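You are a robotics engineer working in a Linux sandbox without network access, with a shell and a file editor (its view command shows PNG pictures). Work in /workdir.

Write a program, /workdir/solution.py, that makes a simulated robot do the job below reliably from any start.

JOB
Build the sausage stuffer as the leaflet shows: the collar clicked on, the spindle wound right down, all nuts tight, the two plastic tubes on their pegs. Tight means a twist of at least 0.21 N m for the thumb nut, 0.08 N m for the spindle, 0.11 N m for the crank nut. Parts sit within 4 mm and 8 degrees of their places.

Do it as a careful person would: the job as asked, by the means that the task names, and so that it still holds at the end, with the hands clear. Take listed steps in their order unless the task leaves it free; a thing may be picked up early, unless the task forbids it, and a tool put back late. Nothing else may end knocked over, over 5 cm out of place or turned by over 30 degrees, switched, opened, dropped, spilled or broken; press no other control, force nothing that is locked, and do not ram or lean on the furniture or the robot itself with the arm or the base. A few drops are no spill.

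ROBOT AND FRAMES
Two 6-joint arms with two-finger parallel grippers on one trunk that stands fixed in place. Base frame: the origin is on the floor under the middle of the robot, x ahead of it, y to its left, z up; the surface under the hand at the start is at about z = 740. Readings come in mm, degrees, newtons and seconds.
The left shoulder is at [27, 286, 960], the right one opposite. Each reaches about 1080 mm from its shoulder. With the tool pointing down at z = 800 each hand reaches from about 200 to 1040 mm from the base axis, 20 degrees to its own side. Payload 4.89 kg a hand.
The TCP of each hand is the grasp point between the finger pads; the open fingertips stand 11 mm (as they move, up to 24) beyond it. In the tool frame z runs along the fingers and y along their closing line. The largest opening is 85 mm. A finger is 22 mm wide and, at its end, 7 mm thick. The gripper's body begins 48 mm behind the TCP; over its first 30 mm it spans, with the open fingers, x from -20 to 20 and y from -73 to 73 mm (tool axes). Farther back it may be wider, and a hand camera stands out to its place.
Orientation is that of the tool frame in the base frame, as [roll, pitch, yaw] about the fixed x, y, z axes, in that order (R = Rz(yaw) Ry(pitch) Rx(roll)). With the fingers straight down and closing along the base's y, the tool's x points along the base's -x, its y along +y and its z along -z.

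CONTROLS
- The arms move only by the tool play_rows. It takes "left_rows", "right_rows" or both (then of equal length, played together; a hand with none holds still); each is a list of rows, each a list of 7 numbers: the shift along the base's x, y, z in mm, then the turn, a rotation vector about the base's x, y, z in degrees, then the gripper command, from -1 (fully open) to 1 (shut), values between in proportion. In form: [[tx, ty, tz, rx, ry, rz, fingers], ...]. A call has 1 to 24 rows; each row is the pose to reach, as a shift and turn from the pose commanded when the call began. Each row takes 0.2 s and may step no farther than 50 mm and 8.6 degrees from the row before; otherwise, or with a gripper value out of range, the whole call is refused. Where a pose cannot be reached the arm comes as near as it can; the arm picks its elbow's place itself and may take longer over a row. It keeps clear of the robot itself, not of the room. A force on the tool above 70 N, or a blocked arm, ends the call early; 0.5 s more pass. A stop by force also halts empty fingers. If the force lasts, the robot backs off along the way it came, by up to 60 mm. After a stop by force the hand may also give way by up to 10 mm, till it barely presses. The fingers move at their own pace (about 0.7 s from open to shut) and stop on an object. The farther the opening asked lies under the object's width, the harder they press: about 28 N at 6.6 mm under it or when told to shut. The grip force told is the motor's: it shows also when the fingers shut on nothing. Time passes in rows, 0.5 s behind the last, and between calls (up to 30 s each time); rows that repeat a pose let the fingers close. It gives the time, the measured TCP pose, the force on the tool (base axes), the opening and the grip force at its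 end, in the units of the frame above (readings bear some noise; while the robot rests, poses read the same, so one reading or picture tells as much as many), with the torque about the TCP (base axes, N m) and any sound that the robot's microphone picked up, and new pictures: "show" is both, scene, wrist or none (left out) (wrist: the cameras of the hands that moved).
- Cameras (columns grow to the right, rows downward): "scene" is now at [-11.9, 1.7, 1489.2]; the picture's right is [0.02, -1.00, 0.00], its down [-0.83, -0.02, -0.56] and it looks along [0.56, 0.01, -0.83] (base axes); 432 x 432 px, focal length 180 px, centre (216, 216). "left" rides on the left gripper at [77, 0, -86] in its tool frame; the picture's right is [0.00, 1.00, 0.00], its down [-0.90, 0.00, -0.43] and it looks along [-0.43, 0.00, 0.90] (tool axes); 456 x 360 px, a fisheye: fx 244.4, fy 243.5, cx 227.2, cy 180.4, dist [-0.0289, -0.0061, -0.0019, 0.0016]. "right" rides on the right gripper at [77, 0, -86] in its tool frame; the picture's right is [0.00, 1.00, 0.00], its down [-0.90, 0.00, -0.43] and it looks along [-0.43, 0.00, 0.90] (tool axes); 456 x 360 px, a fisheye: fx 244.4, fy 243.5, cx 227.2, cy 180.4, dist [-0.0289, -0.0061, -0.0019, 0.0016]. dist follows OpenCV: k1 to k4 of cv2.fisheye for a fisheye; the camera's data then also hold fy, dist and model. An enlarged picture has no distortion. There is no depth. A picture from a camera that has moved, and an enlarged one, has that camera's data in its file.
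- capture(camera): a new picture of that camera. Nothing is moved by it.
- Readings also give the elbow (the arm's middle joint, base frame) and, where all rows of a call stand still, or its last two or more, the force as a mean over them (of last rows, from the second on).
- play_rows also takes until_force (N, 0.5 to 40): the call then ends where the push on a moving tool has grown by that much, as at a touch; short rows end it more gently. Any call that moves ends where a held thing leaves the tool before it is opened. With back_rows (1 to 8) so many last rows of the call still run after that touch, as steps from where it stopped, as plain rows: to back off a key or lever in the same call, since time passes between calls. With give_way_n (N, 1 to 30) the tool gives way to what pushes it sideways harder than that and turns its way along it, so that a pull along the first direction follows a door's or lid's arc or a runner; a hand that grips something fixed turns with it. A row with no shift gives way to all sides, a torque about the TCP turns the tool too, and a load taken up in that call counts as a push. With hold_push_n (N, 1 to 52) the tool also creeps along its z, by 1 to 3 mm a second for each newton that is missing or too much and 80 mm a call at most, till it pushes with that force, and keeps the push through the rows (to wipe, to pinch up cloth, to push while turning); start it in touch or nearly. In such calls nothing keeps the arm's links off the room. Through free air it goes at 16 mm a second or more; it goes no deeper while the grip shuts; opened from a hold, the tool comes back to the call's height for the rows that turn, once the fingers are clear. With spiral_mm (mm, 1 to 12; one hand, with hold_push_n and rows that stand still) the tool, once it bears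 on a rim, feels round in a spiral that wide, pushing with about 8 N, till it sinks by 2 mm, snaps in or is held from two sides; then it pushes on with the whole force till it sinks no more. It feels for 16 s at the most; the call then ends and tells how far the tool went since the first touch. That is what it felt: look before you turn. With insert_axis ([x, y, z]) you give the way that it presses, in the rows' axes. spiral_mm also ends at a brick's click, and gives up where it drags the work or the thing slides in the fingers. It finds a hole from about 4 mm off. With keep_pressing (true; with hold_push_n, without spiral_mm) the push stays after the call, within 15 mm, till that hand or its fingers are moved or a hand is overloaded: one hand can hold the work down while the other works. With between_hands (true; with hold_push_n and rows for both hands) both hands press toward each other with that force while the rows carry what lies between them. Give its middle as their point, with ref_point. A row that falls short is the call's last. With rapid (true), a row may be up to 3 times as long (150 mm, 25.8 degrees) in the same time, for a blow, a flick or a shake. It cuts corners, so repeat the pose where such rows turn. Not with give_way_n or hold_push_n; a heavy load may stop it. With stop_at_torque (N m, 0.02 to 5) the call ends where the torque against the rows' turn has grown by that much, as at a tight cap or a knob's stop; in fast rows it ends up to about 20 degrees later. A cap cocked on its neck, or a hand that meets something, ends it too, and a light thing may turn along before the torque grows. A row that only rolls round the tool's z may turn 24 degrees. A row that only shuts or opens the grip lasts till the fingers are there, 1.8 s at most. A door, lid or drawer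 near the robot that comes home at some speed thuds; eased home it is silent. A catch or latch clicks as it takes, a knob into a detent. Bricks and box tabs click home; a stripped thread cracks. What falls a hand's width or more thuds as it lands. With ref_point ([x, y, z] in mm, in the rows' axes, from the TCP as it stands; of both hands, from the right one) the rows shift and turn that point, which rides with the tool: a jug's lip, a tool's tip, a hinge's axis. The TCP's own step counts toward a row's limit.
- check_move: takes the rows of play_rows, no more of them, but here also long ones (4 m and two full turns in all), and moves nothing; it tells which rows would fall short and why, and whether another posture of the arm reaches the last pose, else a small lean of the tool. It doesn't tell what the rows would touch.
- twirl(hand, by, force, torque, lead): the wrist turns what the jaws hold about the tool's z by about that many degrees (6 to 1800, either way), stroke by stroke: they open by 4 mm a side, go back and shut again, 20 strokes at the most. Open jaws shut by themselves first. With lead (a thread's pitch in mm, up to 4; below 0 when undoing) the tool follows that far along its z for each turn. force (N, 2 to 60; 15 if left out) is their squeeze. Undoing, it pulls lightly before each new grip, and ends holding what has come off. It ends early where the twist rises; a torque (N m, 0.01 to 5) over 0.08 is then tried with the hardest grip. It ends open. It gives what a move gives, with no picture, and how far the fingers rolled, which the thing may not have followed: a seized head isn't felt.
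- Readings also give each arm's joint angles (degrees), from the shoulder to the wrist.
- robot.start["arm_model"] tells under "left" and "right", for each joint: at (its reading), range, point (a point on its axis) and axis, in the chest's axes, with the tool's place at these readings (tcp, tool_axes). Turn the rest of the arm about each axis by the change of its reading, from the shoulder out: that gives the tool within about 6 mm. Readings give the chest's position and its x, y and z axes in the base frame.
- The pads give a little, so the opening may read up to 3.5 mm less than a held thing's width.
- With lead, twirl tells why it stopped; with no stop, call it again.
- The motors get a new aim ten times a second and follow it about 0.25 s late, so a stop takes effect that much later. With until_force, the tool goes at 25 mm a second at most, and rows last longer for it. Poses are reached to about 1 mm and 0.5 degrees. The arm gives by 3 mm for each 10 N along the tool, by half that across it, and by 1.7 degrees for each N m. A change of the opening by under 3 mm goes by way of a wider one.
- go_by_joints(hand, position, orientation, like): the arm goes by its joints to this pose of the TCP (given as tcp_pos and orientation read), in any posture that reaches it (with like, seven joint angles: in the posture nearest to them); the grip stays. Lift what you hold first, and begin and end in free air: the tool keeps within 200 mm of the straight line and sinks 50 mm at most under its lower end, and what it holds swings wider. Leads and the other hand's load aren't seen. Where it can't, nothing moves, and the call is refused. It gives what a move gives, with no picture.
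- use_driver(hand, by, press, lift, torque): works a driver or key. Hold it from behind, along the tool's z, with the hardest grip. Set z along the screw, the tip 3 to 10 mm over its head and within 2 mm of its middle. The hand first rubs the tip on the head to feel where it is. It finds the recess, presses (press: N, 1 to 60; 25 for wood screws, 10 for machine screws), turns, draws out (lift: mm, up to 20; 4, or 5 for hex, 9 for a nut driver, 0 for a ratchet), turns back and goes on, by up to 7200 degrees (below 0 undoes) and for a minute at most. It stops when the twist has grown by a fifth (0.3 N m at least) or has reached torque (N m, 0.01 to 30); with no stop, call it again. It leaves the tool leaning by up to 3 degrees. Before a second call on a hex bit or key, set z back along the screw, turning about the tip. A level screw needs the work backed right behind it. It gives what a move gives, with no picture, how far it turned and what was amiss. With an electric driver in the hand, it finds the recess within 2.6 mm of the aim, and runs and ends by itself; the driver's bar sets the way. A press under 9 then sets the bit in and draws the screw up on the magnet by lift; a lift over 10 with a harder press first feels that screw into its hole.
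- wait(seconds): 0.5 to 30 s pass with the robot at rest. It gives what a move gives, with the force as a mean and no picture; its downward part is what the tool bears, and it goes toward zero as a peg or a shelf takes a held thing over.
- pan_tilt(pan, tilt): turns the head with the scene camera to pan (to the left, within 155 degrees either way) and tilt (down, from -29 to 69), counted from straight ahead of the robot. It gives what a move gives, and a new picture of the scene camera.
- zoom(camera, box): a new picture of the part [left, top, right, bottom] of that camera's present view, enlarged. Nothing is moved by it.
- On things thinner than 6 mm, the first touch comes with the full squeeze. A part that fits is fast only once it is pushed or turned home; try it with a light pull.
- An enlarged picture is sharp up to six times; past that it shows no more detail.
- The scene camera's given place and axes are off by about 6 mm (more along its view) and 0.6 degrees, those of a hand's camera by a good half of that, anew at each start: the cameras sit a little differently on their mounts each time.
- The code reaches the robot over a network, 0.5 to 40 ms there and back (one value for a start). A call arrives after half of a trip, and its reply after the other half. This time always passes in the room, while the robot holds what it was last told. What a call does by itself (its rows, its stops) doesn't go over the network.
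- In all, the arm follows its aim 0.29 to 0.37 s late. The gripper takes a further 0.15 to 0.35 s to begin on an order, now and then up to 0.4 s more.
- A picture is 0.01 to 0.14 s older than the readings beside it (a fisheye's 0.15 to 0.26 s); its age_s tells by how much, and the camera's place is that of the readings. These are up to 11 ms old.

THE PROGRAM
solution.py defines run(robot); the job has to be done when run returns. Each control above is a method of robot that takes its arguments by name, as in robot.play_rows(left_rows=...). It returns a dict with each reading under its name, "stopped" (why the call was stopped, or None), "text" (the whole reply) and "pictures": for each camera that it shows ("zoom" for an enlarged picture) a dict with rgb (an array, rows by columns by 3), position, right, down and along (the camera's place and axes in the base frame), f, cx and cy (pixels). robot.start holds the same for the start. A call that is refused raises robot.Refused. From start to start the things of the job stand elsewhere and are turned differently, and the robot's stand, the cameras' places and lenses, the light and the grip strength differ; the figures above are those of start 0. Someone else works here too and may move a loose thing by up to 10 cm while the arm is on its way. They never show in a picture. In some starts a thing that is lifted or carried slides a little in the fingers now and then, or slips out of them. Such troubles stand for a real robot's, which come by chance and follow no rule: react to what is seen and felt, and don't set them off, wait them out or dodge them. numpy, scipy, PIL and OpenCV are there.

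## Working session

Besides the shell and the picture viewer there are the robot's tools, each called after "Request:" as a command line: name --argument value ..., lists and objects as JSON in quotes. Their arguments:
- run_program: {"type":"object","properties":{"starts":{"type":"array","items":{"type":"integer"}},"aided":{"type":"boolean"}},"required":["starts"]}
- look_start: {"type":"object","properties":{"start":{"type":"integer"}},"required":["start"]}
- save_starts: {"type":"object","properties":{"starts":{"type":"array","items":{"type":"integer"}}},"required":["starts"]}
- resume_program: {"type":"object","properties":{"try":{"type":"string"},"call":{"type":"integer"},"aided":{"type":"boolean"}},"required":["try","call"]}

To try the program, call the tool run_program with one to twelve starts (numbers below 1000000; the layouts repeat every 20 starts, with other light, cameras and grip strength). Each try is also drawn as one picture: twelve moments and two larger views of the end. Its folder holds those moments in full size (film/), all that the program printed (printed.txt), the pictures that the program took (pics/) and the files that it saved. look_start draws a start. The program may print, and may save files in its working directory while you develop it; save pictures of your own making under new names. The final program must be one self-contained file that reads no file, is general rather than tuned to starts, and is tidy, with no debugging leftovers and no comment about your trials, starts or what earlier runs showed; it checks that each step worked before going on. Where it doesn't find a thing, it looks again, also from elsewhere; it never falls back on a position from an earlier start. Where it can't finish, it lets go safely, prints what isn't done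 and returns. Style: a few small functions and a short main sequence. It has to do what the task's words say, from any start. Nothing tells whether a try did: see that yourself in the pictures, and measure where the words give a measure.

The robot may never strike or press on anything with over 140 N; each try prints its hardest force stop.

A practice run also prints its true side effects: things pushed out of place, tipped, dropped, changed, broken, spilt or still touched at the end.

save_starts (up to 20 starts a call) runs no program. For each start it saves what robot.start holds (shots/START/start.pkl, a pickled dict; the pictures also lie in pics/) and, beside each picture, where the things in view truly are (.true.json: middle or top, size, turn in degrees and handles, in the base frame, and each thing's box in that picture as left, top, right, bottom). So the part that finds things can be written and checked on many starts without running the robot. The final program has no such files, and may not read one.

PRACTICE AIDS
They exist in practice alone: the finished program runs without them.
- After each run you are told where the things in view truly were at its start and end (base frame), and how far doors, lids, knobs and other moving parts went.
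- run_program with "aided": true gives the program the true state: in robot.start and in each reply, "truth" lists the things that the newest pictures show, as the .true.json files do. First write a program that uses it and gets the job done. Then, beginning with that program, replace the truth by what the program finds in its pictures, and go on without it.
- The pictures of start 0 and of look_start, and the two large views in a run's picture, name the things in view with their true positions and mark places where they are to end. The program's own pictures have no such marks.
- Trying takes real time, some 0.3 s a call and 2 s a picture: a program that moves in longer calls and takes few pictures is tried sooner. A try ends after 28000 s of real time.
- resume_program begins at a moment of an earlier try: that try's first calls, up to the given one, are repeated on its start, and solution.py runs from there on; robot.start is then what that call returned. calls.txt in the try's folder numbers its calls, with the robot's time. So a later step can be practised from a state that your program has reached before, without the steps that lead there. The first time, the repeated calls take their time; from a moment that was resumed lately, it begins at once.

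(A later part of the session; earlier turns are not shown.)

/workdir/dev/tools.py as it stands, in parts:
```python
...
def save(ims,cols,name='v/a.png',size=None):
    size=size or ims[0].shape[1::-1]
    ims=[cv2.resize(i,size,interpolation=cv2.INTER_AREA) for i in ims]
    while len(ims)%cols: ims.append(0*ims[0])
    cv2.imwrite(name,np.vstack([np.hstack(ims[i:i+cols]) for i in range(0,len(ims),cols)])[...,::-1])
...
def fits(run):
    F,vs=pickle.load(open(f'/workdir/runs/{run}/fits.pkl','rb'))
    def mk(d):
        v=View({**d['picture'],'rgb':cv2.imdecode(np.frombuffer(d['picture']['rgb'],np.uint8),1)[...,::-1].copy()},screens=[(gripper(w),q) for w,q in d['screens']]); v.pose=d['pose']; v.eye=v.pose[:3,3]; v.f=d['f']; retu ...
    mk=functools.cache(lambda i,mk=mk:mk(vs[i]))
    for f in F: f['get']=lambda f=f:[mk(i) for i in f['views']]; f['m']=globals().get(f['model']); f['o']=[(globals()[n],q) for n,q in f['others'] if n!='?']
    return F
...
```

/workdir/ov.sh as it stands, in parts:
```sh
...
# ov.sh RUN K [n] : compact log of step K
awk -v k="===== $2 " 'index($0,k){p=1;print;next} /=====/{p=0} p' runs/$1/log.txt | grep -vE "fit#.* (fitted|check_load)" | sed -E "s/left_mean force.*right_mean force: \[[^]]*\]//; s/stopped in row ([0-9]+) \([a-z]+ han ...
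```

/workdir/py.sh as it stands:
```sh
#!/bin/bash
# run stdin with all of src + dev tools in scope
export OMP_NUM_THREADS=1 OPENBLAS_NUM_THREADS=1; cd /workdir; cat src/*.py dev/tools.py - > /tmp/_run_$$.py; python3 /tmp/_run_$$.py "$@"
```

View /workdir/v/a.png

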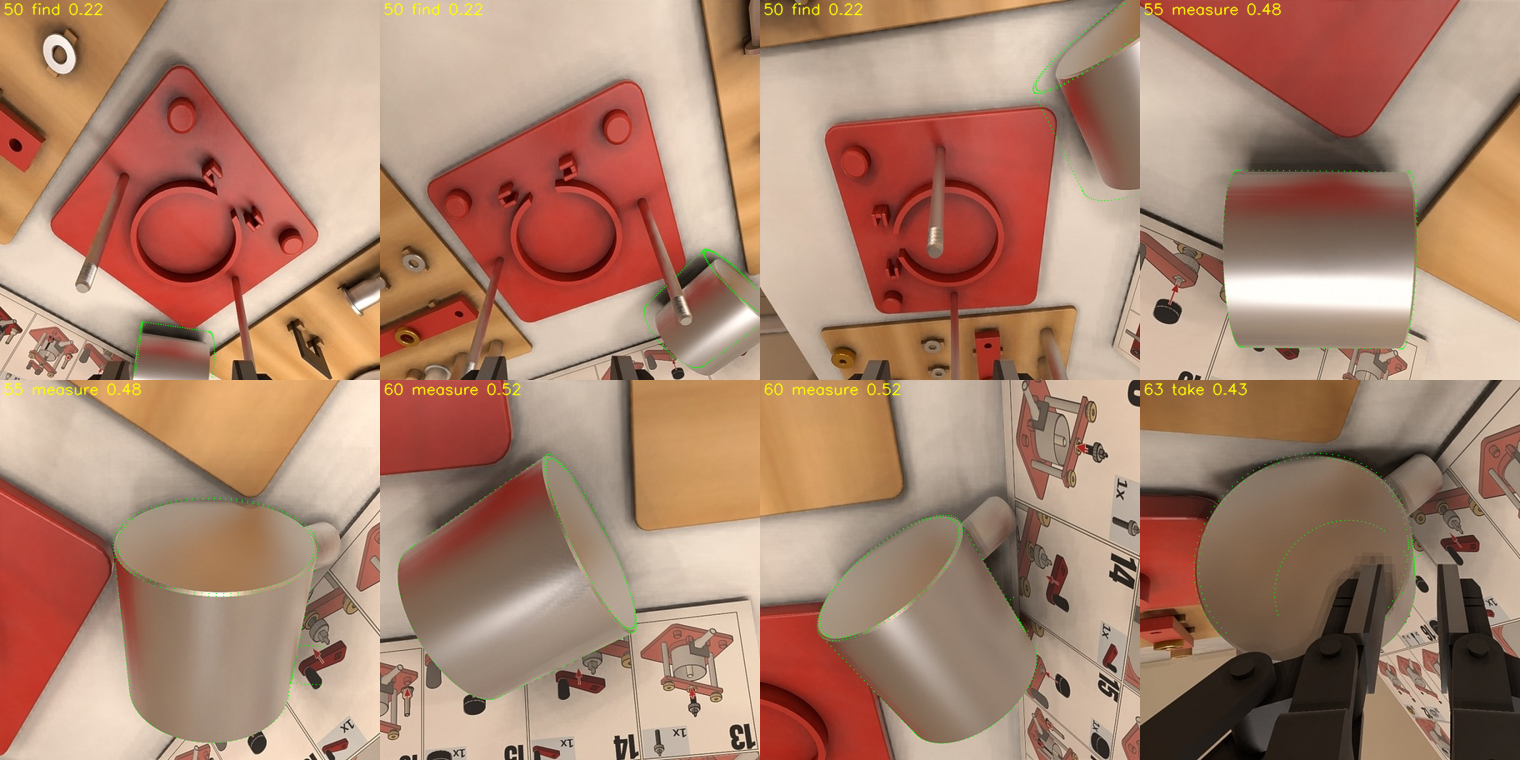

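View /workdir/v/b.png

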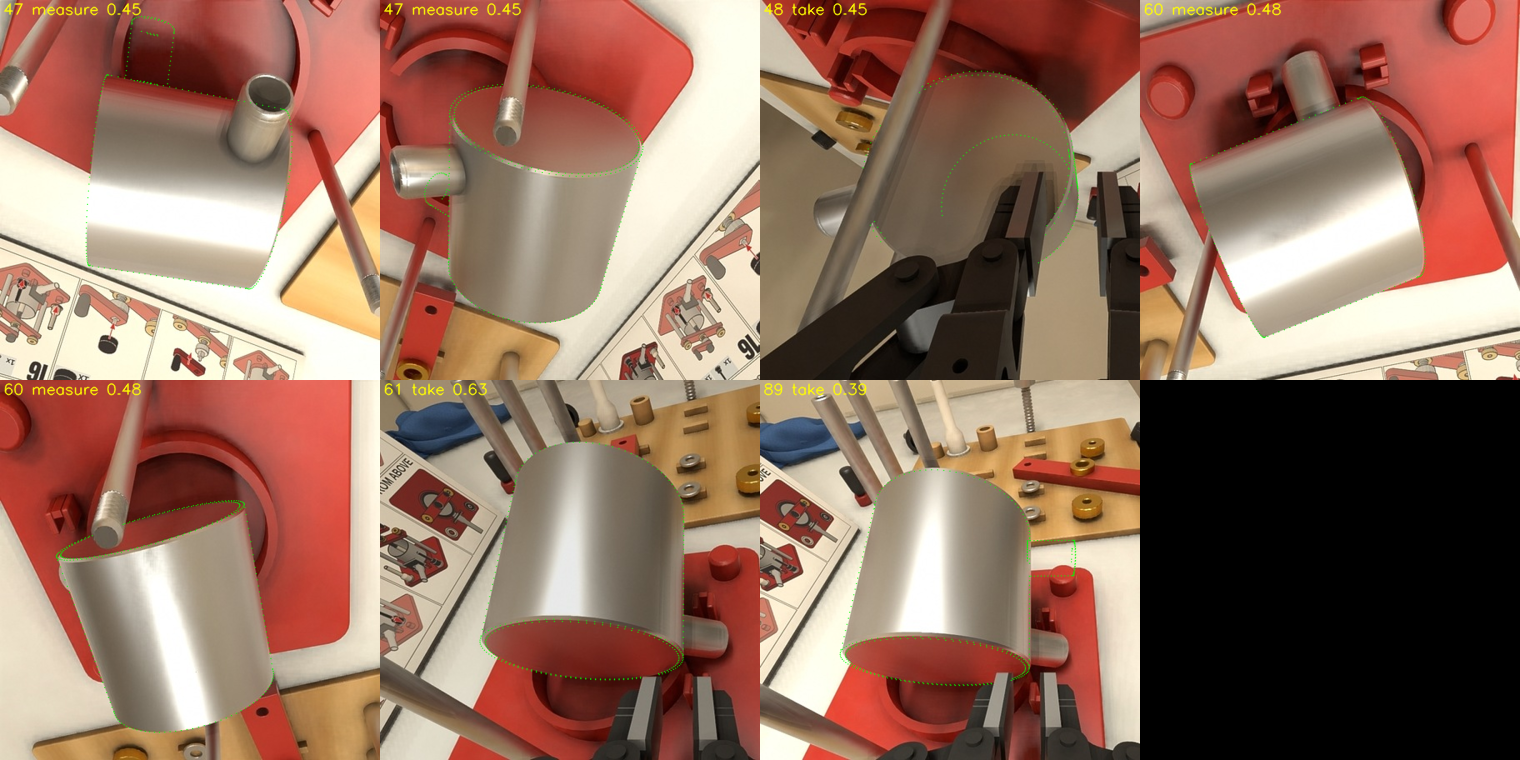

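```bash
cd /workdir && for s in 1 15 6; do echo "=== $s"; sed -n '/===== 6/,$p' runs/037_start$s/log.txt | grep -E "(done|FAILED|TROUBLE|NOT|SEARCH|FORCED|CRASH|grip cost|place|fed to|=====|sound|click|fit#.*take)" | cut -c1-150 | head -40; done; echo; sed -n '/===== 5/,$p' runs/037_start12/log.txt | grep -E "(done|FAILED|TROUBLE|NOT|SEARCH|FORCED|CRASH|grip cost|place|fed to|=====|sound|click|fit#.*take)" | cut -c1-150 | head -40;  sed -n '/FORCED DROP collar/,$p' runs/037_start1/log.txt | grep "fit#" | cut -c1-120 | head -20
```

```text
=== 1
 404  687.1 ===== 6 collar
 412  700.8 grip cost 2.0 lean 2 open 41 back 35 room 12 left
 413  700.8 fit#332 take COLLAR sup 0.84 moved [ 0.1  0.  -0.1 -0.   0.1 -0. ] at [475.6  86.  747. ] tilt 1.6
 413  700.8 fit#333 take COLLAR sup 0.69 moved [ 0.1  0.1 -0.2  0.1  0.1  0.1] at [475.5  86.  746.8] tilt 1.5
 418  710.9 FORCED DROP collar 13 16 at [  0.5  -0.5 176.9]
 418  710.9 TROUBLE hover it has slipped out of the fingers
 435  737.3 SEARCH collar [ 665.3 -137.9  749.7] 130 -> [ 706.1 -219.2  768.4] tilt 89
 454  782.4 grip cost 9.0 lean 35 open 41 back 35 room 5 right
 455  782.4 fit#347 take COLLAR sup 0.81 moved [ 0.  0.  0. -0.  0.  0.] at [ 700.6 -223.2  767.8] tilt 91.5
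 455  782.4 fit#348 take COLLAR sup 0.59 moved [ 0.1 -0.   0.1  0.   0.   0.5] at [ 700.7 -223.3  767.9] tilt 91.5
 464  798.6 place [482.5 102.1 753.2] ASIDE 13 lean 28 misfit 0.3 0.2
 466  801.5 fed to 1.2
 479  822.9 grip cost 2.0 lean 2 open 41 back 35 room 12 left
 480  822.9 fit#362 take COLLAR sup 0.87 moved [-0.   0.  -0.1 -0.   0.  -0. ] at [479.6 101.6 747.1] tilt 1.5
 480  822.9 fit#363 take COLLAR sup 0.72 moved [ 0.   0.1 -0.2  0.1  0.   0.1] at [479.6 101.6 747. ] tilt 1.4
 489  837.1 place [ 664.3 -137.3  794.7] final lean 0 misfit 0.2 0.2
 492  842.8 fed to 6.3
 492  842.8 > click
 507  872.0 TROUBLE approach there is no room to grip it
 519  900.5 TROUBLE approach there is no room to grip it
 531  929.9 TROUBLE approach there is no room to grip it
 542  952.0 grip cost 6.5 lean 0 open 34 back 35 room 5 left
 543  952.0 fit#405 take COLLAR sup 0.88 moved [-0.1 -0.   0.   0.  -0.   0. ] at [ 664.2 -137.3  794.1] tilt 0.0
 545  957.0 fed to -0.6
 545  957.0 > click
 551  966.5 FAILED collar [0. 0. 0.] tilt 0.0 279s cpu 33
=== 15
 337  592.0 ===== 6 collar
 345  606.3 grip cost 2.0 lean 1 open 41 back 35 room 12 left
 346  606.3 fit#277 take COLLAR sup 0.88 moved [-0.2 -0.   0.   0.  -0.1  0. ] at [425.4  91.  747.3] tilt 1.3
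 346  606.3 fit#278 take COLLAR sup 0.73 moved [-0.1 -0.   0.1  0.6 -0.4  0. ] at [425.6  91.  747.4] tilt 1.5
 351  616.9 FORCED DROP collar 13 15 at [  0.5  -0.3 149.5]
 351  616.9 TROUBLE hover it has slipped out of the fingers
 362  636.6 TROUBLE approach there is no room to grip it
 374  661.4 TROUBLE approach there is no room to grip it
 392  692.2 SEARCH collar [ 568.7 -139.6  749.6] 130 -> [ 490.  -143.3  751.7] tilt 76
 409  728.7 TROUBLE approach there is no room to grip it
 417  745.3 grip cost 2.0 lean 2 open 43 back 35 room 12 right
 418  745.3 fit#314 take THUMB_NUT sup 0.86 moved [-0.  0.  0. -0. -0.  0.] at [ 415.1 -104.2  740.9] tilt 2.1
 418  745.3 fit#315 take THUMB_NUT sup 0.65 moved [-0.1  0.2  0.   0.6  0.1  0.2] at [ 415.  -104.   740.9] tilt 1.5
 423  756.3 TROUBLE hover it has slipped out of the fingers
 434  770.1 SEARCH thumb nut [ 464.  -393.   749.6] 130 -> [ 471.4 -312.6  755.6] tilt 2
 460  818.0 TROUBLE approach there is no room to grip it
 477  849.2 NOT COLOURED
 487  865.6 SEARCH collar [ 499.4 -144.9  749.6] 130 -> [ 399.7 -268.8  742.2] tilt 112
 515  915.2 SEARCH collar [534.1 145.8 749.6] 300 -> [ 493.9 -130.3  764.8] tilt 94
 521  927.1 NOT COLOURED
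 530  940.7 SEARCH collar [ 568.2 -139.3  749.6] 200 -> [ 470.7 -314.5  754.4] tilt 38
 548  968.8 SEARCH collar [ 533.3 -404.1  749.6] 300 -> [ 365.7 -317.3  759.3] tilt 100
 561  992.0 NOT COLOURED
 570 1010.6 TROUBLE locate it is nowhere to be seen
 582 1029.0 SEARCH collar [ 499.4 -144.9  749.6] 130 -> [ 402.9 -267.9  748.4] tilt 117
 609 1077.4 SEARCH collar [534.1 145.8 749.6] 300 -> [ 493.5 -128.8  766.4] tilt 73
 623 1104.6 NOT COLOURED
 633 1121.2 SEARCH collar [ 568.2 -139.3  749.6] 200 -> [ 471.7 -312.1  755.9] tilt 6
 650 1148.3 SEARCH collar [ 533.3 -404.1  749.6] 300 -> [ 323.2 -444.4  748.6] tilt 90
 656 1160.5 NOT COLOURED
 665 1175.6 TROUBLE locate it is nowhere to be seen
=== 6
 344  584.1 ===== 6 collar
 352  598.9 grip cost 2.0 lean 1 open 41 back 35 room 12 left
 353  598.9 fit#205 take COLLAR sup 0.88 moved [ 0.2 -0.   0.   0.  -0.   0. ] at [323.2 218.5 747.9] tilt 1.4
 353  598.9 fit#206 take COLLAR sup 0.71 moved [ 0.2  0.  -0.   0.5 -1.  -0.3] at [323.3 218.6 747.8] tilt 1.4
 358  610.8 FORCED DROP collar 16 22 at [-17.9  64.2 200.6]
 358  610.8 TROUBLE hover it has slipped out of the fingers
 368  627.9 grip cost 6.5 lean 0 open 34 back 35 room 5 left
 369  627.9 fit#214 take COLLAR sup 0.49 moved [-0.1  0.  -0.  -0.  -0.  -0. ] at [505.1 -63.6 794.3] tilt 0.0
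 371  632.4 TROUBLE take the fingers missed it
 382  653.1 TROUBLE approach there is no room to grip it
 399  683.0 SEARCH collar [505.2 -63.6 748.8] 130 -> [458.2 -44.8 759.1] tilt 101
 413  711.4 NOT COLOURED
 423  728.5 SEARCH collar [479.8 196.2 748.8] 300 -> [273.9 205.7 749. ] tilt 95
 429  740.9 NOT COLOURED
 438  754.6 SEARCH collar [506.1 -62.5 748.8] 200 -> [ 325.9 -262.7  752.3] tilt 82
 456  783.0 SEARCH collar [ 485.9 -353.7  748.8] 300 -> [ 178.9 -208.4  772.9] tilt 122
 474  818.4 TROUBLE approach there is no room to grip it
 491  848.8 SEARCH collar [505.2 -63.6 748.8] 130 -> [429.7 -71.6 756.9] tilt 104
 505  875.7 NOT COLOURED
 515  893.0 SEARCH collar [479.8 196.2 748.8] 300 -> [272.6 -72.5 760.6] tilt 88
 521  904.5 NOT COLOURED
 530  918.6 SEARCH collar [506.1 -62.5 748.8] 200 -> [ 534.6 -239.2  749.7] tilt 73
 555  961.4 SEARCH collar [ 485.9 -353.7  748.8] 300 -> [ 326.4 -265.   749.2] tilt 86
 569  987.1 TROUBLE locate it is nowhere to be seen
 579 1008.5 TROUBLE approach there is no room to grip it
 596 1038.4 SEARCH collar [506.5 -62.2 748.8] 130 -> [419.3 -73.4 750.5] tilt 118
 610 1064.5 NOT COLOURED
 620 1081.1 SEARCH collar [479.8 196.2 748.8] 300 -> [274.1 194.1 749.5] tilt 85
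 627 1092.6 NOT COLOURED
 636 1106.2 SEARCH collar [506.1 -62.5 748.8] 200 -> [ 331.  -257.9  760.2] tilt 121
 653 1133.0 SEARCH collar [ 485.9 -353.7  748.8] 300 -> [ 181.5 -198.9  783.3] tilt 90
 671 1168.5 TROUBLE approach there is no room to grip it
 673 1172.2 FAILED collar [ 0.  -0.  -4.2] tilt 0.0 588s cpu 67

 424  769.2 ===== 5 seal plate
 432  785.2 grip cost 2.0 lean 0 open 42 back 35 room 12 left
 433  785.2 fit#337 take PLATE sup 0.83 moved [-0.3 -0.  -0.   0.   0.1 -0. ] at [526.7 280.5 756.2] tilt 0.6
 433  785.2 fit#338 take PLATE sup 0.53 moved [-0.1 -0.  -0.2 -0.1 -0.1  0.1] at [526.9 280.5 756.1] tilt 0.4
 438  797.8 FORCED DROP seal plate 19 21 at [ -0.5  -0.1 149.5]
 438  797.8 TROUBLE hover it has slipped out of the fingers
 455  823.5 SEARCH seal plate [480.5 -77.2 748.4] 130 -> [469.3 -73.8 760.3] tilt 161
 479  867.6 SEARCH seal plate [525.2 190.9 748.4] 300 -> [ 562.3 -104.3  759.3] tilt 45
 503  910.6 SEARCH seal plate [483.7 -76.7 748.4] 200 -> [ 688.1 -283.5  763.2] tilt 173
 521  938.0 SEARCH seal plate [ 535.3 -354.2  748.4] 300 -> [ 759.4 -246.7  764.9] tilt 152
 535  963.9 TROUBLE locate it is nowhere to be seen
 553  994.1 SEARCH seal plate [480.5 -77.2 748.4] 130 -> [473.1 -91.3 754.1] tilt 168
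 577 1037.8 SEARCH seal plate [525.2 190.9 748.4] 300 -> [220.7 -69.6 792.7] tilt 130
 593 1062.7 SEARCH seal plate [483.7 -76.7 748.4] 200 -> [323.9 124.3 770.8] tilt 162
 610 1090.8 SEARCH seal plate [ 535.3 -354.2  748.4] 300 -> [ 718.7 -380.7  744.2] tilt 156
 624 1115.5 TROUBLE locate it is nowhere to be seen
 636 1138.5 TROUBLE approach there is no room to grip it
 653 1167.2 SEARCH seal plate [483.8 -76.4 748.4] 130 -> [469.7 -77.  758.8] tilt 171
 677 1211.0 SEARCH seal plate [525.2 190.9 748.4] 300 -> [ 578.9 -103.   745.8] tilt 156
 692 1234.5 SEARCH seal plate [483.7 -76.7 748.4] 200 -> [470.4 -90.2 761.5] tilt 155
 718 1280.9 SEARCH seal plate [ 535.3 -354.2  748.4] 300 -> [ 740.6 -243.5  769. ] tilt 156
 732 1305.8 TROUBLE locate it is nowhere to be seen
 750 1335.1 SEARCH seal plate [483.8 -76.4 748.4] 130 -> [472.6 -89.6 747.6] tilt 172
 774 1379.5 SEARCH seal plate [525.2 190.9 748.4] 300 -> [237.7 -69.6 781.6] tilt 166
 790 1404.3 SEARCH seal plate [483.7 -76.7 748.4] 200 -> [292.8 126.3 746.8] tilt 154
 807 1432.2 SEARCH seal plate [ 535.3 -354.2  748.4] 300 -> [ 720.1 -378.6  748.9] tilt 166
 824 1464.5 TROUBLE approach there is no room to grip it
 835 1486.5 TROUBLE approach there is no room to grip it
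 837 1489.4 FAILED seal plate [ 0.5 -0.3 11.5] tilt 175.4 720s cpu 59
 426  723.0 fit#334 measure COLLAR sup 0.43 moved [ 0.6 -0.8 -6.  -3.5 -2.2  0.9] at [ 665.5 -138.1  788.6] tilt 4.2
 426  723.0 fit#335 measure COLLAR sup 0.46 moved [ 0.2 -0.3 -5.8 -0.2 -1.1 -0.4] at [ 665.1 -137.6  792.8] tilt 1.1
 426  723.0 fit#336 measure COLLAR sup 0.46 moved [ 0.2 -0.2 -6.3 -0.3 -0.5 -0.1] at [ 665.1 -137.5  793.4] tilt 0.6
 426  723.0 fit#337 measure COLLAR sup 0.43 moved [ 0.   0.3 -8.2  3.8  0.9  2.1] at [ 665.  -137.   794.5] tilt 3.9
 426  723.0 fit#338 measure COLLAR sup 0.65 moved [ -0.2  -1.8 -11.   -4.2   3.2   0.8] at [ 665.1 -138.8  781.1] tilt 6
 426  723.0 fit#339 measure COLLAR sup 0.67 moved [-0.1  0.4 -2.3  3.6  0.9 -1.2] at [ 664.9 -138.4  778.8] tilt 2.7
 426  723.0 fit#340 measure COLLAR sup 0.70 moved [ 0.   0.8 -0.   4.7  0.4 -1.2] at [ 665.1 -138.2  778. ] tilt 1.6
 426  723.0 fit#341 measure COLLAR sup 0.70 moved [-0.   0.1 -4.9  3.4  0.3 -1.6] at [ 665.  -138.4  779.2] tilt 2.9
 435  737.3 fit#342 find COLLAR sup 0.61 moved [-0.3 -0.1  0.7 -1.3  2.   0.8] at [ 700.7 -223.2  768.3] tilt 89.2
 449  763.6 fit#343 measure COLLAR sup 0.58 moved [-0.1 -0.  -0.6 -1.2  1.8 -1.7] at [ 700.6 -223.3  767.7] tilt 91.3
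 449  763.6 fit#344 measure COLLAR sup 0.58 moved [-0.   0.   0.1 -0.1  0.2 -0.2] at [ 700.6 -223.2  767.8] tilt 91.5
 449  763.6 fit#345 measure COLLAR sup 0.34 moved [ 0.9  0.3 -0.1 -0.4  0.9  1.4] at [ 699.  -224.6  767.7] tilt 92.3
 449  763.6 fit#346 measure COLLAR sup 0.43 moved [-1.3 -1.  -2.2  1.4 -2.2 -0.6] at [ 701.8 -222.5  765.5] tilt 88.7
 455  782.4 fit#347 take COLLAR sup 0.81 moved [ 0.  0.  0. -0.  0.  0.] at [ 700.6 -223.2  767.8] tilt 91.5
 455  782.4 fit#348 take COLLAR sup 0.59 moved [ 0.1 -0.   0.1  0.   0.   0.5] at [ 700.7 -223.3  767.9] tilt 91.5
 461  794.6 fit#349 fitted COLLAR sup 0.69 moved [-0.4  0.1  0.1  0.1 -1.9 -0.1] at [481.6 100.7 795.4] tilt 28.2
 461  794.6 fit#350 fitted COLLAR sup 0.28 moved [ 1.2 -0.1  1.8  0.2  3.  -0.3] at [483.2 100.5 793.1] tilt 33.1
 461  794.6 fit#351 fitted COLLAR sup 0.31 moved [-1.  -0.1 -0.9 -0.5 -1.3  0.8] at [481.  100.4 786.4] tilt 28.8
 461  794.6 fit#352 fitted COLLAR sup 0.27 moved [ 0.8 -0.1  0.5 -0.8 -0.8  1.2] at [482.8 100.5 783.8] tilt 29.4
 461  794.6 fit#353 fitted COLLAR sup 0.40 moved [ 0.5  0.1  0.8  0.1 -1.9 -0.2] at [482.5 100.6 780.1] tilt 28.2
```

```bash
cd /workdir && sed -n '/^ 480 /,/^ 508 /p;/^ 542 /,/^ 551 /p' runs/037_start1/log.txt | grep -v "fitted" | sed 's/left_mean force.*//' | cut -c1-200; grep -il "click" runs/03[23]_start*/log.txt | head -3; for r in runs/03[23]_start*; do sed -n '/> click/,/done collar/p' $r/log.txt | grep -v "fit#" | sed -n 2p | sed 's/left_mean force.*//' | cut -c1-220; done
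```

```text
 480  822.9 fit#362 take COLLAR sup 0.87 moved [-0.   0.  -0.1 -0.   0.  -0. ] at [479.6 101.6 747.1] tilt 1.5
 480  822.9 fit#363 take COLLAR sup 0.72 moved [ 0.   0.1 -0.2  0.1  0.   0.1] at [479.6 101.6 747. ] tilt 1.4
 481  825.8     10r [  0.3  -1.5 -34.8   0.2   0.2   0.3] l {'until_force': 4.0} -> [478.9 101.8 777.6] F [ 0.   0.  -0.7] w 40.9 0.1  
 482  828.0     2r [0. 0. 0. 0. 0. 0.] l  -> [479.  101.8 777.7] F [-0.6  0.2  2.2] w 26.4 27.5  
 482  828.0 > put
 482  828.0 > hover
 482  828.0 > draw_out
 483  829.6     4r [ 0.  0. 30.  0.  0.  0.] l  -> [479.1 101.7 807.4] F [ 0.5  0.1 -0.7] w 26.4 27.6  
 485  833.7     16r [ 186.  -239.2  112.5    1.3    0.6    4.7] l  -> [ 663.9 -137.5  919. ] F [ 0.   0.6 -0.1] w 26.4 27.4  
 485  833.7 > check_host
 486  833.7 fit#364 check_host PISTON sup 0.59 moved [-0.6  0.   0.   0.  -0.   0. ] at [ 664.3 -137.3  759.7] tilt 0.0
 488  836.3     7r [  0.4   0.2 -31.5   0.    0.    0. ] l {'until_force': 4.0} -> [ 665.2 -136.6  888.2] F [-0.1  0.  -0.8] w 26.4 27.3  
 489  837.1     1r [-0.9 -0.7 -0.7  0.   0.   0. ] l {'until_force': 4.0} -> [ 664.2 -137.5  888.3] F [1.  0.4 0.4] w 26.4 27.5  
 489  837.1 place [ 664.3 -137.3  794.7] final lean 0 misfit 0.2 0.2
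 489  837.1 > feed
 490  839.1     7r [ 0.   0.  -9.8  0.   0.   0. ] l {'until_force': 4.0} -> [ 663.6 -138.3  877.4] F [1.3 1.  0.3] w 26.4 27.6  
 491  841.6     9r [  0.    0.  -41.4   0.    0.    0. ] l {'until_force': 4.0} -> [ 664.4 -137.6  835.2] F [-0.8  0.3 -0.4] w 26.4 27.4  
 492  842.8     3r [ 0.   0.  -4.2  0.   0.   0. ] l {'until_force': 4.0} -> [ 664.5 -137.7  832.3] F [-0.3  0.6  0.4] w 26.4 27.5  
 492  842.8 fed to 6.3
 492  842.8 > click
 493  845.0     11r [  0.   0. -12.   0.   0.   0.] l {'until_force': 4.0} -> [ 664.5 -137.9  825.2] F [ 0.2 -0.3  0.8] w 26.4 28.0 STOP stopped in row 9 (left hand): the force on the tool changed by 
 494  846.3     3r [0. 0. 7. 0. 0. 0.] l  -> [ 664.3 -137.6  832.3] F [-0.5 -0.5 -0.5] w 26.4 27.2  
 495  847.3     2r [0. 0. 0. 0. 0. 0.] l  -> [ 664.4 -137.6  832.2] F [ 0.4 -0.2  0. ] w 26.4 27.4  
 496  850.3     11r [  0.   0. -12.   0.   0.   0.] l {'until_force': 8.0} -> [ 664.3 -138.2  824.8] F [0.3 0.2 0.3] w 26.4 27.8 STOP stopped in row 11 (left hand): the force on the tool changed by as
 497  851.7     2r [0. 0. 0. 0. 0. 0.] l  -> [ 664.2 -138.2  824.7] F [0.8 0.3 0. ] w 33.6 0.0  
 498  853.0     3r [-0.1 -0.1 35.   0.   0.   0. ] l  -> [ 665.4 -137.5  859.4] F [0.7 0.1 0.6] w 33.6 0.1  
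 498  853.0 > locate collar
 500  857.3     18r [16.8 13.9 75.9 -1.7 -8.7 94. ] l  -> [ 680.8 -123.7  936.3] F [-0.1 -0.4 -0.5] w 40.2 0.0  
 503  862.5     22r [ -13.6  -35.9   -1.    -0.2   -0.1 -119.8] l  -> [ 668.  -159.7  934.9] F [-0.2 -0.3  0.2] w 40.2 0.0  
 504  862.5 fit#373 measure COLLAR sup 0.71 moved [-0.6 -0.7 -1.  -0.2  3.7 -1.3] at [ 663.6 -138.   793.7] tilt 3.7
 504  862.5 fit#374 measure COLLAR sup 0.73 moved [ 0.1  0.4 -4.7  5.7  0.1  0.9] at [ 664.4 -136.9  794. ] tilt 5.7
 504  862.5 fit#375 measure COLLAR sup 0.67 moved [ 0.5  0.4 -4.7  4.8 -1.2  1.1] at [ 664.7 -136.8  795. ] tilt 4.9
 504  862.5 fit#376 measure COLLAR sup 0.67 moved [ 0.5  0.5 -7.4  4.8 -1.4  2.7] at [ 664.7 -136.7  795.2] tilt 5.0
 504  862.5 fit#377 measure COLLAR sup 0.71 moved [-0.6 -0.7 -1.  -0.2  3.7 -1.3] at [ 663.6 -138.   793.7] tilt 3.7
 504  862.5 fit#378 measure COLLAR sup 0.73 moved [-0.  -0.  -0.   0.   0.1 -0.2] at [ 664.4 -136.9  794. ] tilt 5.7
 504  862.5 fit#379 measure COLLAR sup 0.75 moved [-0.4 -0.9  1.4 -3.5  1.5 -3. ] at [ 664.  -137.5  792.4] tilt 2.6
 504  862.5 fit#380 measure COLLAR sup 0.72 moved [-0.3  0.2 -2.9 -0.5  1.3 -0.1] at [ 664.2 -137.   794.1] tilt 5.3
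 504  862.5 > take collar
 504  862.5 > approach collar
 506  870.2     24r [-174.8  642.9  172.6    5.1    4.7   68.9] l  -> [ 493.4  482.1 1106.6] F [ 0.4  0.5 -0.1] w 40.2 0.1  
 507  872.0     6r [-93.2  36.8 -17.8   0.4   1.2  13.7] l  -> [ 400.5  520.1 1089.2] F [ 0.4 -0.3 -0.7] w 40.2 0.0  
 507  872.0 TROUBLE approach there is no room to grip it
 507  872.0 > recover
 508  877.4     2r [0. 0. 0. 0. 0. 0.] l  -> [ 400.5  520.1 1089.2] F [ 0.4 -0.6 -0.1] w 47.6 0.0  
 542  952.0     9r [ -2.3  22.7 -71.1   7.7   2.4  22.3] l  -> [ 663.9 -136.   863.3] F [ 0.5 -0.6  0.9] w 33.7 0.0  
 542  952.0 grip cost 6.5 lean 0 open 34 back 35 room 5 left
 543  952.0 fit#405 take COLLAR sup 0.88 moved [-0.1 -0.   0.   0.  -0.   0. ] at [ 664.2 -137.3  794.1] tilt 0.0
 544  954.9     11r [  0.4  -1.3 -36.8   0.    0.4   0.2] l {'until_force': 4.0} -> [ 664.8 -137.5  825.9] F [ 0.   0.3 -0.4] w 33.7 0.0  
 545  957.0     2r [0. 0. 0. 0. 0. 0.] l  -> [ 664.8 -137.6  826. ] F [ 0.3 -0.1 -1.1] w 25.5 27.6  
 545  957.0 > put
 545  957.0 > feed
 545  957.0 fed to -0.6
 545  957.0 > click
 546  958.4     11r [  0.   0. -12.   0.   0.   0.] l {'until_force': 4.0} -> [ 664.8 -137.6  826. ] F [ 0.  -0.5  0.4] w 25.5 27.4 STOP stopped in row 4 (left hand): the force on the tool changed by 
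 547  959.6     3r [0. 0. 7. 0. 0. 0.] l  -> [ 664.9 -137.3  833.1] F [-0.7 -0.3  0.2] w 25.5 27.2  
 548  960.6     2r [0. 0. 0. 0. 0. 0.] l  -> [ 664.9 -137.4  832.9] F [ 0.6  0.1 -0.3] w 25.5 27.8  
 549  963.4     11r [  0.   0. -12.   0.   0.   0.] l {'until_force': 8.0} -> [ 664.9 -138.3  826. ] F [-1.8 -1.2  8.5] w 25.5 27.0  
 550  965.3     2r [0. 0. 0. 0. 0. 0.] l  -> [ 664.9 -138.3  826.1] F [-1.1  0.1 -0.2] w 34.0 0.0  
 551  966.5     3r [ 0.1 -0.  35.   0.   0.   0. ] l  -> [ 664.7 -138.2  856.5] F [0.4 0.7 0.5] w 34.0 0.1  
runs/032_start501/log.txt
runs/032_start502/log.txt
runs/032_start504/log.txt
 263  459.3     11r [  0.   0. -12.   0.   0.   0.] l {'until_force': 4.0} -> [ 663.7 -137.   824.6] F [-0.2 -0.6  0.2] w 26.6 20.7 STOP stopped in row 8 (left hand): the force on the tool changed by as much as was asked
 316  561.4     11r [  0.   0. -12.   0.   0.   0.] l {'until_force': 4.0} -> [499.7 -26.6 824. ] F [-0.7  0.8  0.8] w 26.8 36.2 STOP stopped in row 7 (left hand): the force on the tool changed by as much as was asked; t
 323  567.0     11r [  0.   0. -12.   0.   0.   0.] l {'until_force': 4.0} -> [ 529.7 -129.6  824.9] F [ 0.4  0.4 -1.2] w 26.8 42.9 STOP stopped in row 7 (left hand): the force on the tool changed by as much as was asked
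 316  571.6     11r [  0.   0. -12.   0.   0.   0.] l {'until_force': 4.0} -> [592.7 -24.5 824.8] F [-0.7 -1.6  0.8] w 27.0 36.8 STOP stopped in row 7 (left hand): the force on the tool changed by as much as was asked; t
 326  572.2     11r [  0.   0. -12.   0.   0.   0.] l {'until_force': 4.0} -> [507.9 -64.6 823.8] F [-1.5  0.4 -1.2] w 26.6 17.0 STOP stopped in row 8 (left hand): the force on the tool changed by as much as was asked; t
 341  606.6     11r [  0.   0. -12.   0.   0.   0.] l {'until_force': 4.0} -> [578.9  19.7 825.1] F [-0.3  1.3  0.7] w 26.9 20.9 STOP stopped in row 8 (left hand): the force on the tool changed by as much as was asked; t
 290  527.9     11r [  0.   0. -12.   0.   0.   0.] l {'until_force': 4.0} -> [ 638.5 -185.5  824.6] F [ 0.6 -0.3  0. ] w 26.2 40.1 STOP stopped in row 8 (left hand): the force on the tool changed by as much as was asked
 271  466.3     11r [  0.   0. -12.   0.   0.   0.] l {'until_force': 4.0} -> [ 565.9 -137.7  825.7] F [ 1.2 -0.8 -1.4] w 26.7 21.3 STOP stopped in row 8 (left hand): the force on the tool changed by as much as was asked
 268  491.4     11r [  0.   0. -12.   0.   0.   0.] l {'until_force': 4.0} -> [516.9 -66.7 825.4] F [-0.7 -0.4 -0.9] w 27.0 25.0 STOP stopped in row 7 (left hand): the force on the tool changed by as much as was asked; t
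 508  899.2     11r [  0.   0. -12.   0.   0.   0.] l {'until_force': 4.0} -> [523.5  30.8 823.4] F [0.3 0.6 1.5] w 25.8 23.4 STOP stopped in row 9 (left hand): the force on the tool changed by as much as was asked; the 
 331  587.8     11r [  0.   0. -12.   0.   0.   0.] l {'until_force': 4.0} -> [441.  -38.7 825.5] F [-0.4 -1.4  1.8] w 26.8 30.5 STOP stopped in row 3 (left hand): the force on the tool changed by as much as was asked; t
 288  547.6     11r [  0.   0. -12.   0.   0.   0.] l {'until_force': 4.0} -> [ 680.8 -181.2  825.2] F [ 0.1  0.2 -0.5] w 26.9 37.8 STOP stopped in row 7 (left hand): the force on the tool changed by as much as was asked
 299  537.3     11r [  0.   0. -12.   0.   0.   0.] l {'until_force': 4.0} -> [530.   19.8 824.5] F [-0.1 -0.2  0.4] w 26.1 34.6 STOP stopped in row 8 (left hand): the force on the tool changed by as much as was asked; t
 271  486.0     11r [  0.   0. -12.   0.   0.   0.] l {'until_force': 4.0} -> [561.4 -18.1 824.1] F [0.6 0.  0.3] w 26.7 32.9 STOP stopped in row 7 (left hand): the force on the tool changed by as much as was asked; the 
 272  495.8     11r [  0.   0. -12.   0.   0.   0.] l {'until_force': 4.0} -> [555.2 -95.3 823.8] F [-0.3  0.7 -0.6] w 27.0 18.4 STOP stopped in row 4 (left hand): the force on the tool changed by as much as was asked; t
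 272  474.7     11r [  0.   0. -12.   0.   0.   0.] l {'until_force': 4.0} -> [481.9 -74.2 824.3] F [ 0.  -1.4 -1.3] w 26.2 43.3 STOP stopped in row 8 (left hand): the force on the tool changed by as much as was asked; t
 316  562.7     11r [  0.   0. -12.   0.   0.   0.] l {'until_force': 4.0} -> [499.3 -35.7 824.1] F [0.7 0.9 0.3] w 25.9 20.6 STOP stopped in row 8 (left hand): the force on the tool changed by as much as was asked; the 
 267  477.4     11r [  0.   0. -12.   0.   0.   0.] l {'until_force': 4.0} -> [ 566.5 -164.2  824.6] F [ 1.  -0.4  0.3] w 26.8 17.1 STOP stopped in row 7 (left hand): the force on the tool changed by as much as was asked
 304  567.0     11r [  0.   0. -12.   0.   0.   0.] l {'until_force': 4.0} -> [ 668.6 -136.   825.1] F [-0.7 -0.5  0.8] w 25.9 40.8 STOP stopped in row 3 (left hand): the force on the tool changed by as much as was asked
 333  596.8     11r [  0.   0. -12.   0.   0.   0.] l {'until_force': 4.0} -> [463.7 -79.7 822.9] F [ 0.  -0.1  0.5] w 25.6 29.1 STOP stopped in row 9 (left hand): the force on the tool changed by as much as was asked; t
```

```bash
cd /workdir && sed -n '/^class Hand/,$p' src/e_robot.py
```

```text
class Hand:
    """One arm with its gripper and its camera."""
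    SIGHT = turn("y", -10)

    def __init__(self, robot, name):
        self.robot, self.name, self.side = robot, name, 1 if name == "left" else -1
        self.arm, self.lens = Arm(robot.start, name), robot.start["pictures"][name]
        self.read(robot.start)
        self.mount, self.error = inv(self.pose) @ camera_pose(self.lens), np.zeros(7)
        self.asked, self.white = self.opening, None
        self.load = self.grip = self.held = None
        self.snapped = False
        self.refused = []       # poses to which the robot would not take the tool

    def read(self, reply):
        position, orientation, self.opening, self.force, self.joints = (
            np.array(reply[f"{self.name}_{key}"])[()]
            for key in ("tcp_pos", "orientation", "opening", "wrist_force", "joint angles"))
        self.pose = shift(*position) @ turn("xyz", *orientation)
        self.stopped, self.force = reply["stopped"], reply.get(f"{self.name}_mean force", self.force)
        if "heard" in reply["text"] and "snap" in reply["text"]:
            self.snapped = True

    def rows(self, origin, poses):
        command = float(np.clip(1 - self.asked / 42.5, -1, 1))
        steps = np.array([step_to(origin, pose) for pose in poses])
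        for before, step in zip(steps, steps[1:]):
            step[3:] = min(step[3:], step[3:] - 360 * unit(step[3:]), key=lambda turned: norm(turned - before[3:]))
        return {f"{self.name}_rows": [[*step.tolist(), command] for step in steps]}

    def reaches(self, route, then):
        """Whether the robot itself agrees that the arm can follow the route and then go through some more poses."""
        some = [*route[::-(len(route) // (24 - len(then)) + 1)][::-1], *then]
        try:
            return "fall short" not in self.robot.check_move(**self.rows(self.pose, some))["text"]
        except self.robot.Refused:
            return False

    def play(self, poses, **options):
        """Goes through the poses, and tells whether it got to the last."""
        origin = self.pose
        for first in range(0, len(poses), 24):
            batch = poses[first:first + 24]
            self.read(self.robot.play_rows(**self.rows(origin, batch), **options))
            if self.load and abs(self.opening - self.held) > min(5, 0.6 * self.held):
                self.load.last_seen, self.load = self.pose @ self.load.in_hand, None
                raise Trouble("it has slipped out of the fingers")
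            if self.stopped:
                return False
            if "hold_push_n" not in options and norm(step_to(self.pose, batch[-1])) > 8:
                raise Trouble(f"the {self.name} hand fell short of its aim")
            origin = batch[-1]
        return True

    def move(self, goal, pace=45.0, **options):
        return self.play(between(self.pose, goal, pace), **options)

    def slide(self, way, pace, **options):
        return self.move(shift(*way) @ self.pose, pace, **options)

    def press(self, way, force, rows=6, **options):
        self.play([self.pose] * rows, hold_push_n=force, insert_axis=unit(way).tolist(), **options)

    def roll(self, joint, **options):
        """Turns the tool about its own axis until the last joint reads so."""
        change = joint - self.joints[6]
        steps = np.linspace(0, change, int(abs(change) / 20) + 2)[1:]
        return self.play([self.pose @ turn("z", a) for a in steps], **options)

    def twirl(self, **options):
        """Turns what the fingers hold, stroke by stroke. Returns how far, and whether it has become tight."""
        reply = self.robot.twirl(hand=self.name, **options)
        self.read(reply)
        self.asked = self.opening
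        return float(reply["fingers rolled"]), "rose to the torque" in (self.stopped or "")

    def settle(self, goal, point=np.zeros(3), axis=None):
        """Corrects the pose until a point of the tool lies on the line through its goal along the axis."""
        axis = goal[:3, 2] if axis is None else axis
        for attempt in range(6):
            miss = apply(goal, point) - apply(self.pose, point)
            askew = norm(step_to(self.pose, goal)[3:]) > 0.45 + 0.1 * attempt
            if not askew and norm(np.cross(miss, axis)) < 0.4 + 0.05 * attempt and abs(miss @ axis) < 2:
                return
            if not self.move(goal if askew else shift(*miss) @ self.pose, 5, until_force=TOUCH):
                return

    def follow(self, poses):
        if not self.play(poses):
            raise Trouble(f"the {self.name} hand was stopped: {self.stopped}")

    def fingers(self, opening):
        self.asked = opening
        self.play([self.pose] * 2)

    def skin(self, pose):
        """Points on the gripper and on what it holds."""
        skins = [gripper(round(self.opening)).skin, HOUSING.skin]
        if self.load:
            skins.append(apply(self.load.in_hand, self.load.model.skin))
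        return apply(pose, np.vstack(skins)[::5])

    def route(self, goal, terrain, *then):
        """Poses that lead up, across and down to the goal, clear of the terrain; None if there are none.

        The arm must also be able to go on through the poses `then`.
        """
        for height in min(self.pose[2, 3], goal[2, 3]) + np.arange(0, 400, 20):
            ends = [shift(z=max(height - pose[2, 3], 0)) @ pose for pose in (self.pose, goal)]
            if min(terrain.room(self.skin(pose), 20) for pose in ends) < 12:
                continue
            first, last = (self.arm.inverse(pose) for pose in ends)
            if last is None:
                return None
            first = self.joints if first is None else first
            postures = np.linspace(first, last, int(np.abs(last - first).max() / 1.5) + 2)
            across = [self.arm.forward(joints)[0] for joints in postures]
            if all(terrain.room(np.vstack([self.skin(pose), self.arm.skin(joints)]), 20) > 11
                   and self.arm.leeway(joints) >= min(0, self.arm.leeway(first))
                   for pose, joints in zip(across[::2], postures[::2])):
                route = [*between(self.pose, ends[0]), *thinned(across), *between(ends[1], goal)]
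                if self.reaches(route, then):
                    return [*route, goal, goal]
                self.refused += then[:1]
                break
        return None

    def travel(self, goal, terrain):
        route = self.route(goal, terrain)
        if route is None:
            raise Trouble(f"the {self.name} hand finds no way")
        self.follow(route)

    def vantage(self, point, distance, bearing, tilt):
        """The pose from which the camera sees the point past the fingers, looking along the bearing."""
        axes = turn("z", bearing) @ turn("y", -tilt) @ DOWN @ inv(self.SIGHT)
        return shift(*point) @ axes @ shift(*(-self.mount[:3, 3] - distance * self.SIGHT[:3, 2]))

    def view(self, point, radius):
        """An enlarged picture of what lies within the radius of the point."""
        lens, local = self.lens, apply(inv(self.pose @ self.mount), point)
        off_axis = np.radians(angle(local, UP))
        bent = off_axis * np.polyval([*lens["dist"][::-1], 1], off_axis ** 2)
        size = np.array(lens["rgb"].shape[1::-1])
        half = np.clip(lens["f"] * np.arctan(radius / norm(local)), size[0] / 12, size[1] / 2)
        middle = np.clip([lens["cx"], lens["cy"]] + lens["f"] * bent * unit(local[:2]), half, size - half)
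        picture = self.robot.zoom(camera=self.name, box=[*(middle - half), *(middle + half)])["pictures"]["zoom"]
        screens = [(gripper(round(self.opening)), self.pose)]
        if self.load:
            screens.append((self.load.model, self.pose @ self.load.in_hand))
        return View({**picture, "position": apply(self.pose, self.mount[:3, 3])}, self.error, screens)


def thinned(poses):
    """As few of the poses as keep each step within what a row may take."""
    kept = poses[:1]
    for pose, following in zip(poses[1:], poses[2:]):
        if len(between(kept[-1], following)) > 1:
            kept.append(pose)
    return kept + poses[-1:]
```

```bash
cd /workdir && sed -n '/^ 490 /,/^ 498 /p' runs/037_start1/log.txt | cut -c100-420; echo; for r in runs/03[2357]_start*; do sed -n '/> click/,/> locate/p' $r/log.txt | grep -v "fit#" | grep -v " > " | awk -v r=$r '{s=($0~/snap/)?"SNAP":"-"; printf "%s ",s} END{print r}'; done
```

```text
 F [1.3 1.  0.3] w 26.4 27.6  
835.2] F [-0.8  0.3 -0.4] w 26.4 27.4  
 F [-0.3  0.6  0.4] w 26.4 27.5  


] F [ 0.2 -0.3  0.8] w 26.4 28.0 STOP stopped in row 9 (left hand): the force on the tool changed by as much as was asked; the commanded pose now lies on the row's line, as far along as the tool got stopped in row 9 (left hand): the force on the tool changed by as much as was asked; the commanded pose now lies on the ro
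 
 left_mean force: [0.07, -0.06, 0.01] right_mean force: [-0.18, -0.09, -0.05]
] F [0.3 0.2 0.3] w 26.4 27.8 STOP stopped in row 11 (left hand): the force on the tool changed by as much as was asked; the commanded pose now lies on the row's line, as far along as the tool got stopped in row 11 (left hand): the force on the tool changed by as much as was asked; the commanded pose now lies on the row
t_mean force: [-0.04, 0.12, 0.22] right_mean force: [-0.11, 0.11, 0.01]
3.6 0.1  

SNAP - - runs/032_start501
SNAP - - runs/032_start502
SNAP - - runs/032_start504
SNAP - - runs/032_start505
SNAP - - runs/032_start506
SNAP - - runs/032_start507
SNAP - - runs/032_start511
SNAP - - runs/032_start515
SNAP - - runs/032_start516
SNAP - - runs/032_start517
- - - runs/033_start520
SNAP - - runs/033_start523
SNAP - - runs/033_start528
SNAP - - runs/033_start529
- - - runs/033_start530
SNAP - - runs/033_start532
SNAP - - runs/033_start533
SNAP - - runs/033_start534
- - - runs/033_start538
SNAP - - runs/033_start539
SNAP - - runs/035_start0
SNAP - - runs/035_start11
- - - runs/035_start12
SNAP - - runs/035_start13
runs/035_start14
SNAP - - runs/035_start18
SNAP - - runs/035_start19
runs/035_start2
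- - - runs/035_start4
runs/035_start8
- - - - - - - - - - - - - - - runs/037_start1
runs/037_start10
runs/037_start12
runs/037_start15
SNAP - - runs/037_start16
SNAP - - runs/037_start3
runs/037_start5
runs/037_start6
SNAP - - runs/037_start7
runs/037_start9
```

```bash
cd /workdir; ls runs/037_start1; grep -n -i "heard" runs/037_start1/log.txt | sed 's/.*\(heard.*\)/\1/' | cut -c1-120;  grep -c . runs/037_start1/calls.txt; for r in runs/033_start520 runs/033_start530 runs/033_start538; do sed -n '/===== 6/,/done collar/p' $r/log.txt | grep -i "heard" | cut -c1-100; done; grep -n "truth" dev.py | head
```

```text
calls.txt
film
film.png
fits.pkl
log.txt
pics
printed.txt
snaps.pkl
solution.py
heard: thud
heard: thud
554
 330  586.7     2r [0. 0. 0. 0. 0. 0.] l {'hold_push_n': 9, 'insert_axis': [-0.0, -0.0, -1.0], 'spir
 271  494.4     2r [0. 0. 0. 0. 0. 0.] l {'hold_push_n': 9, 'insert_axis': [-0.0, -0.0, -1.0], 'spir
 303  565.9     2r [0. 0. 0. 0. 0. 0.] l {'hold_push_n': 9, 'insert_axis': [-0.0, -0.0, -1.0], 'spir
```

```bash
cd /workdir && ./py.sh <<EOF
ims=[]
for k in [331,332,347,361,362,405]:
    f=fits('037_start1')[k]
    for v in f['get']():
        im=cv2.resize(v.rgb,(380,380),interpolation=cv2.INTER_CUBIC)
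        im=(255*(im/255.)**0.55).astype(np.uint8)
        cv2.putText(im,f"{k} {f['caller']}",(3,14),0,.5,(255,255,0),1,cv2.LINE_AA); ims.append(im)
save(ims,4,'v/a.png')
EOF
```

```text
(no output)
```

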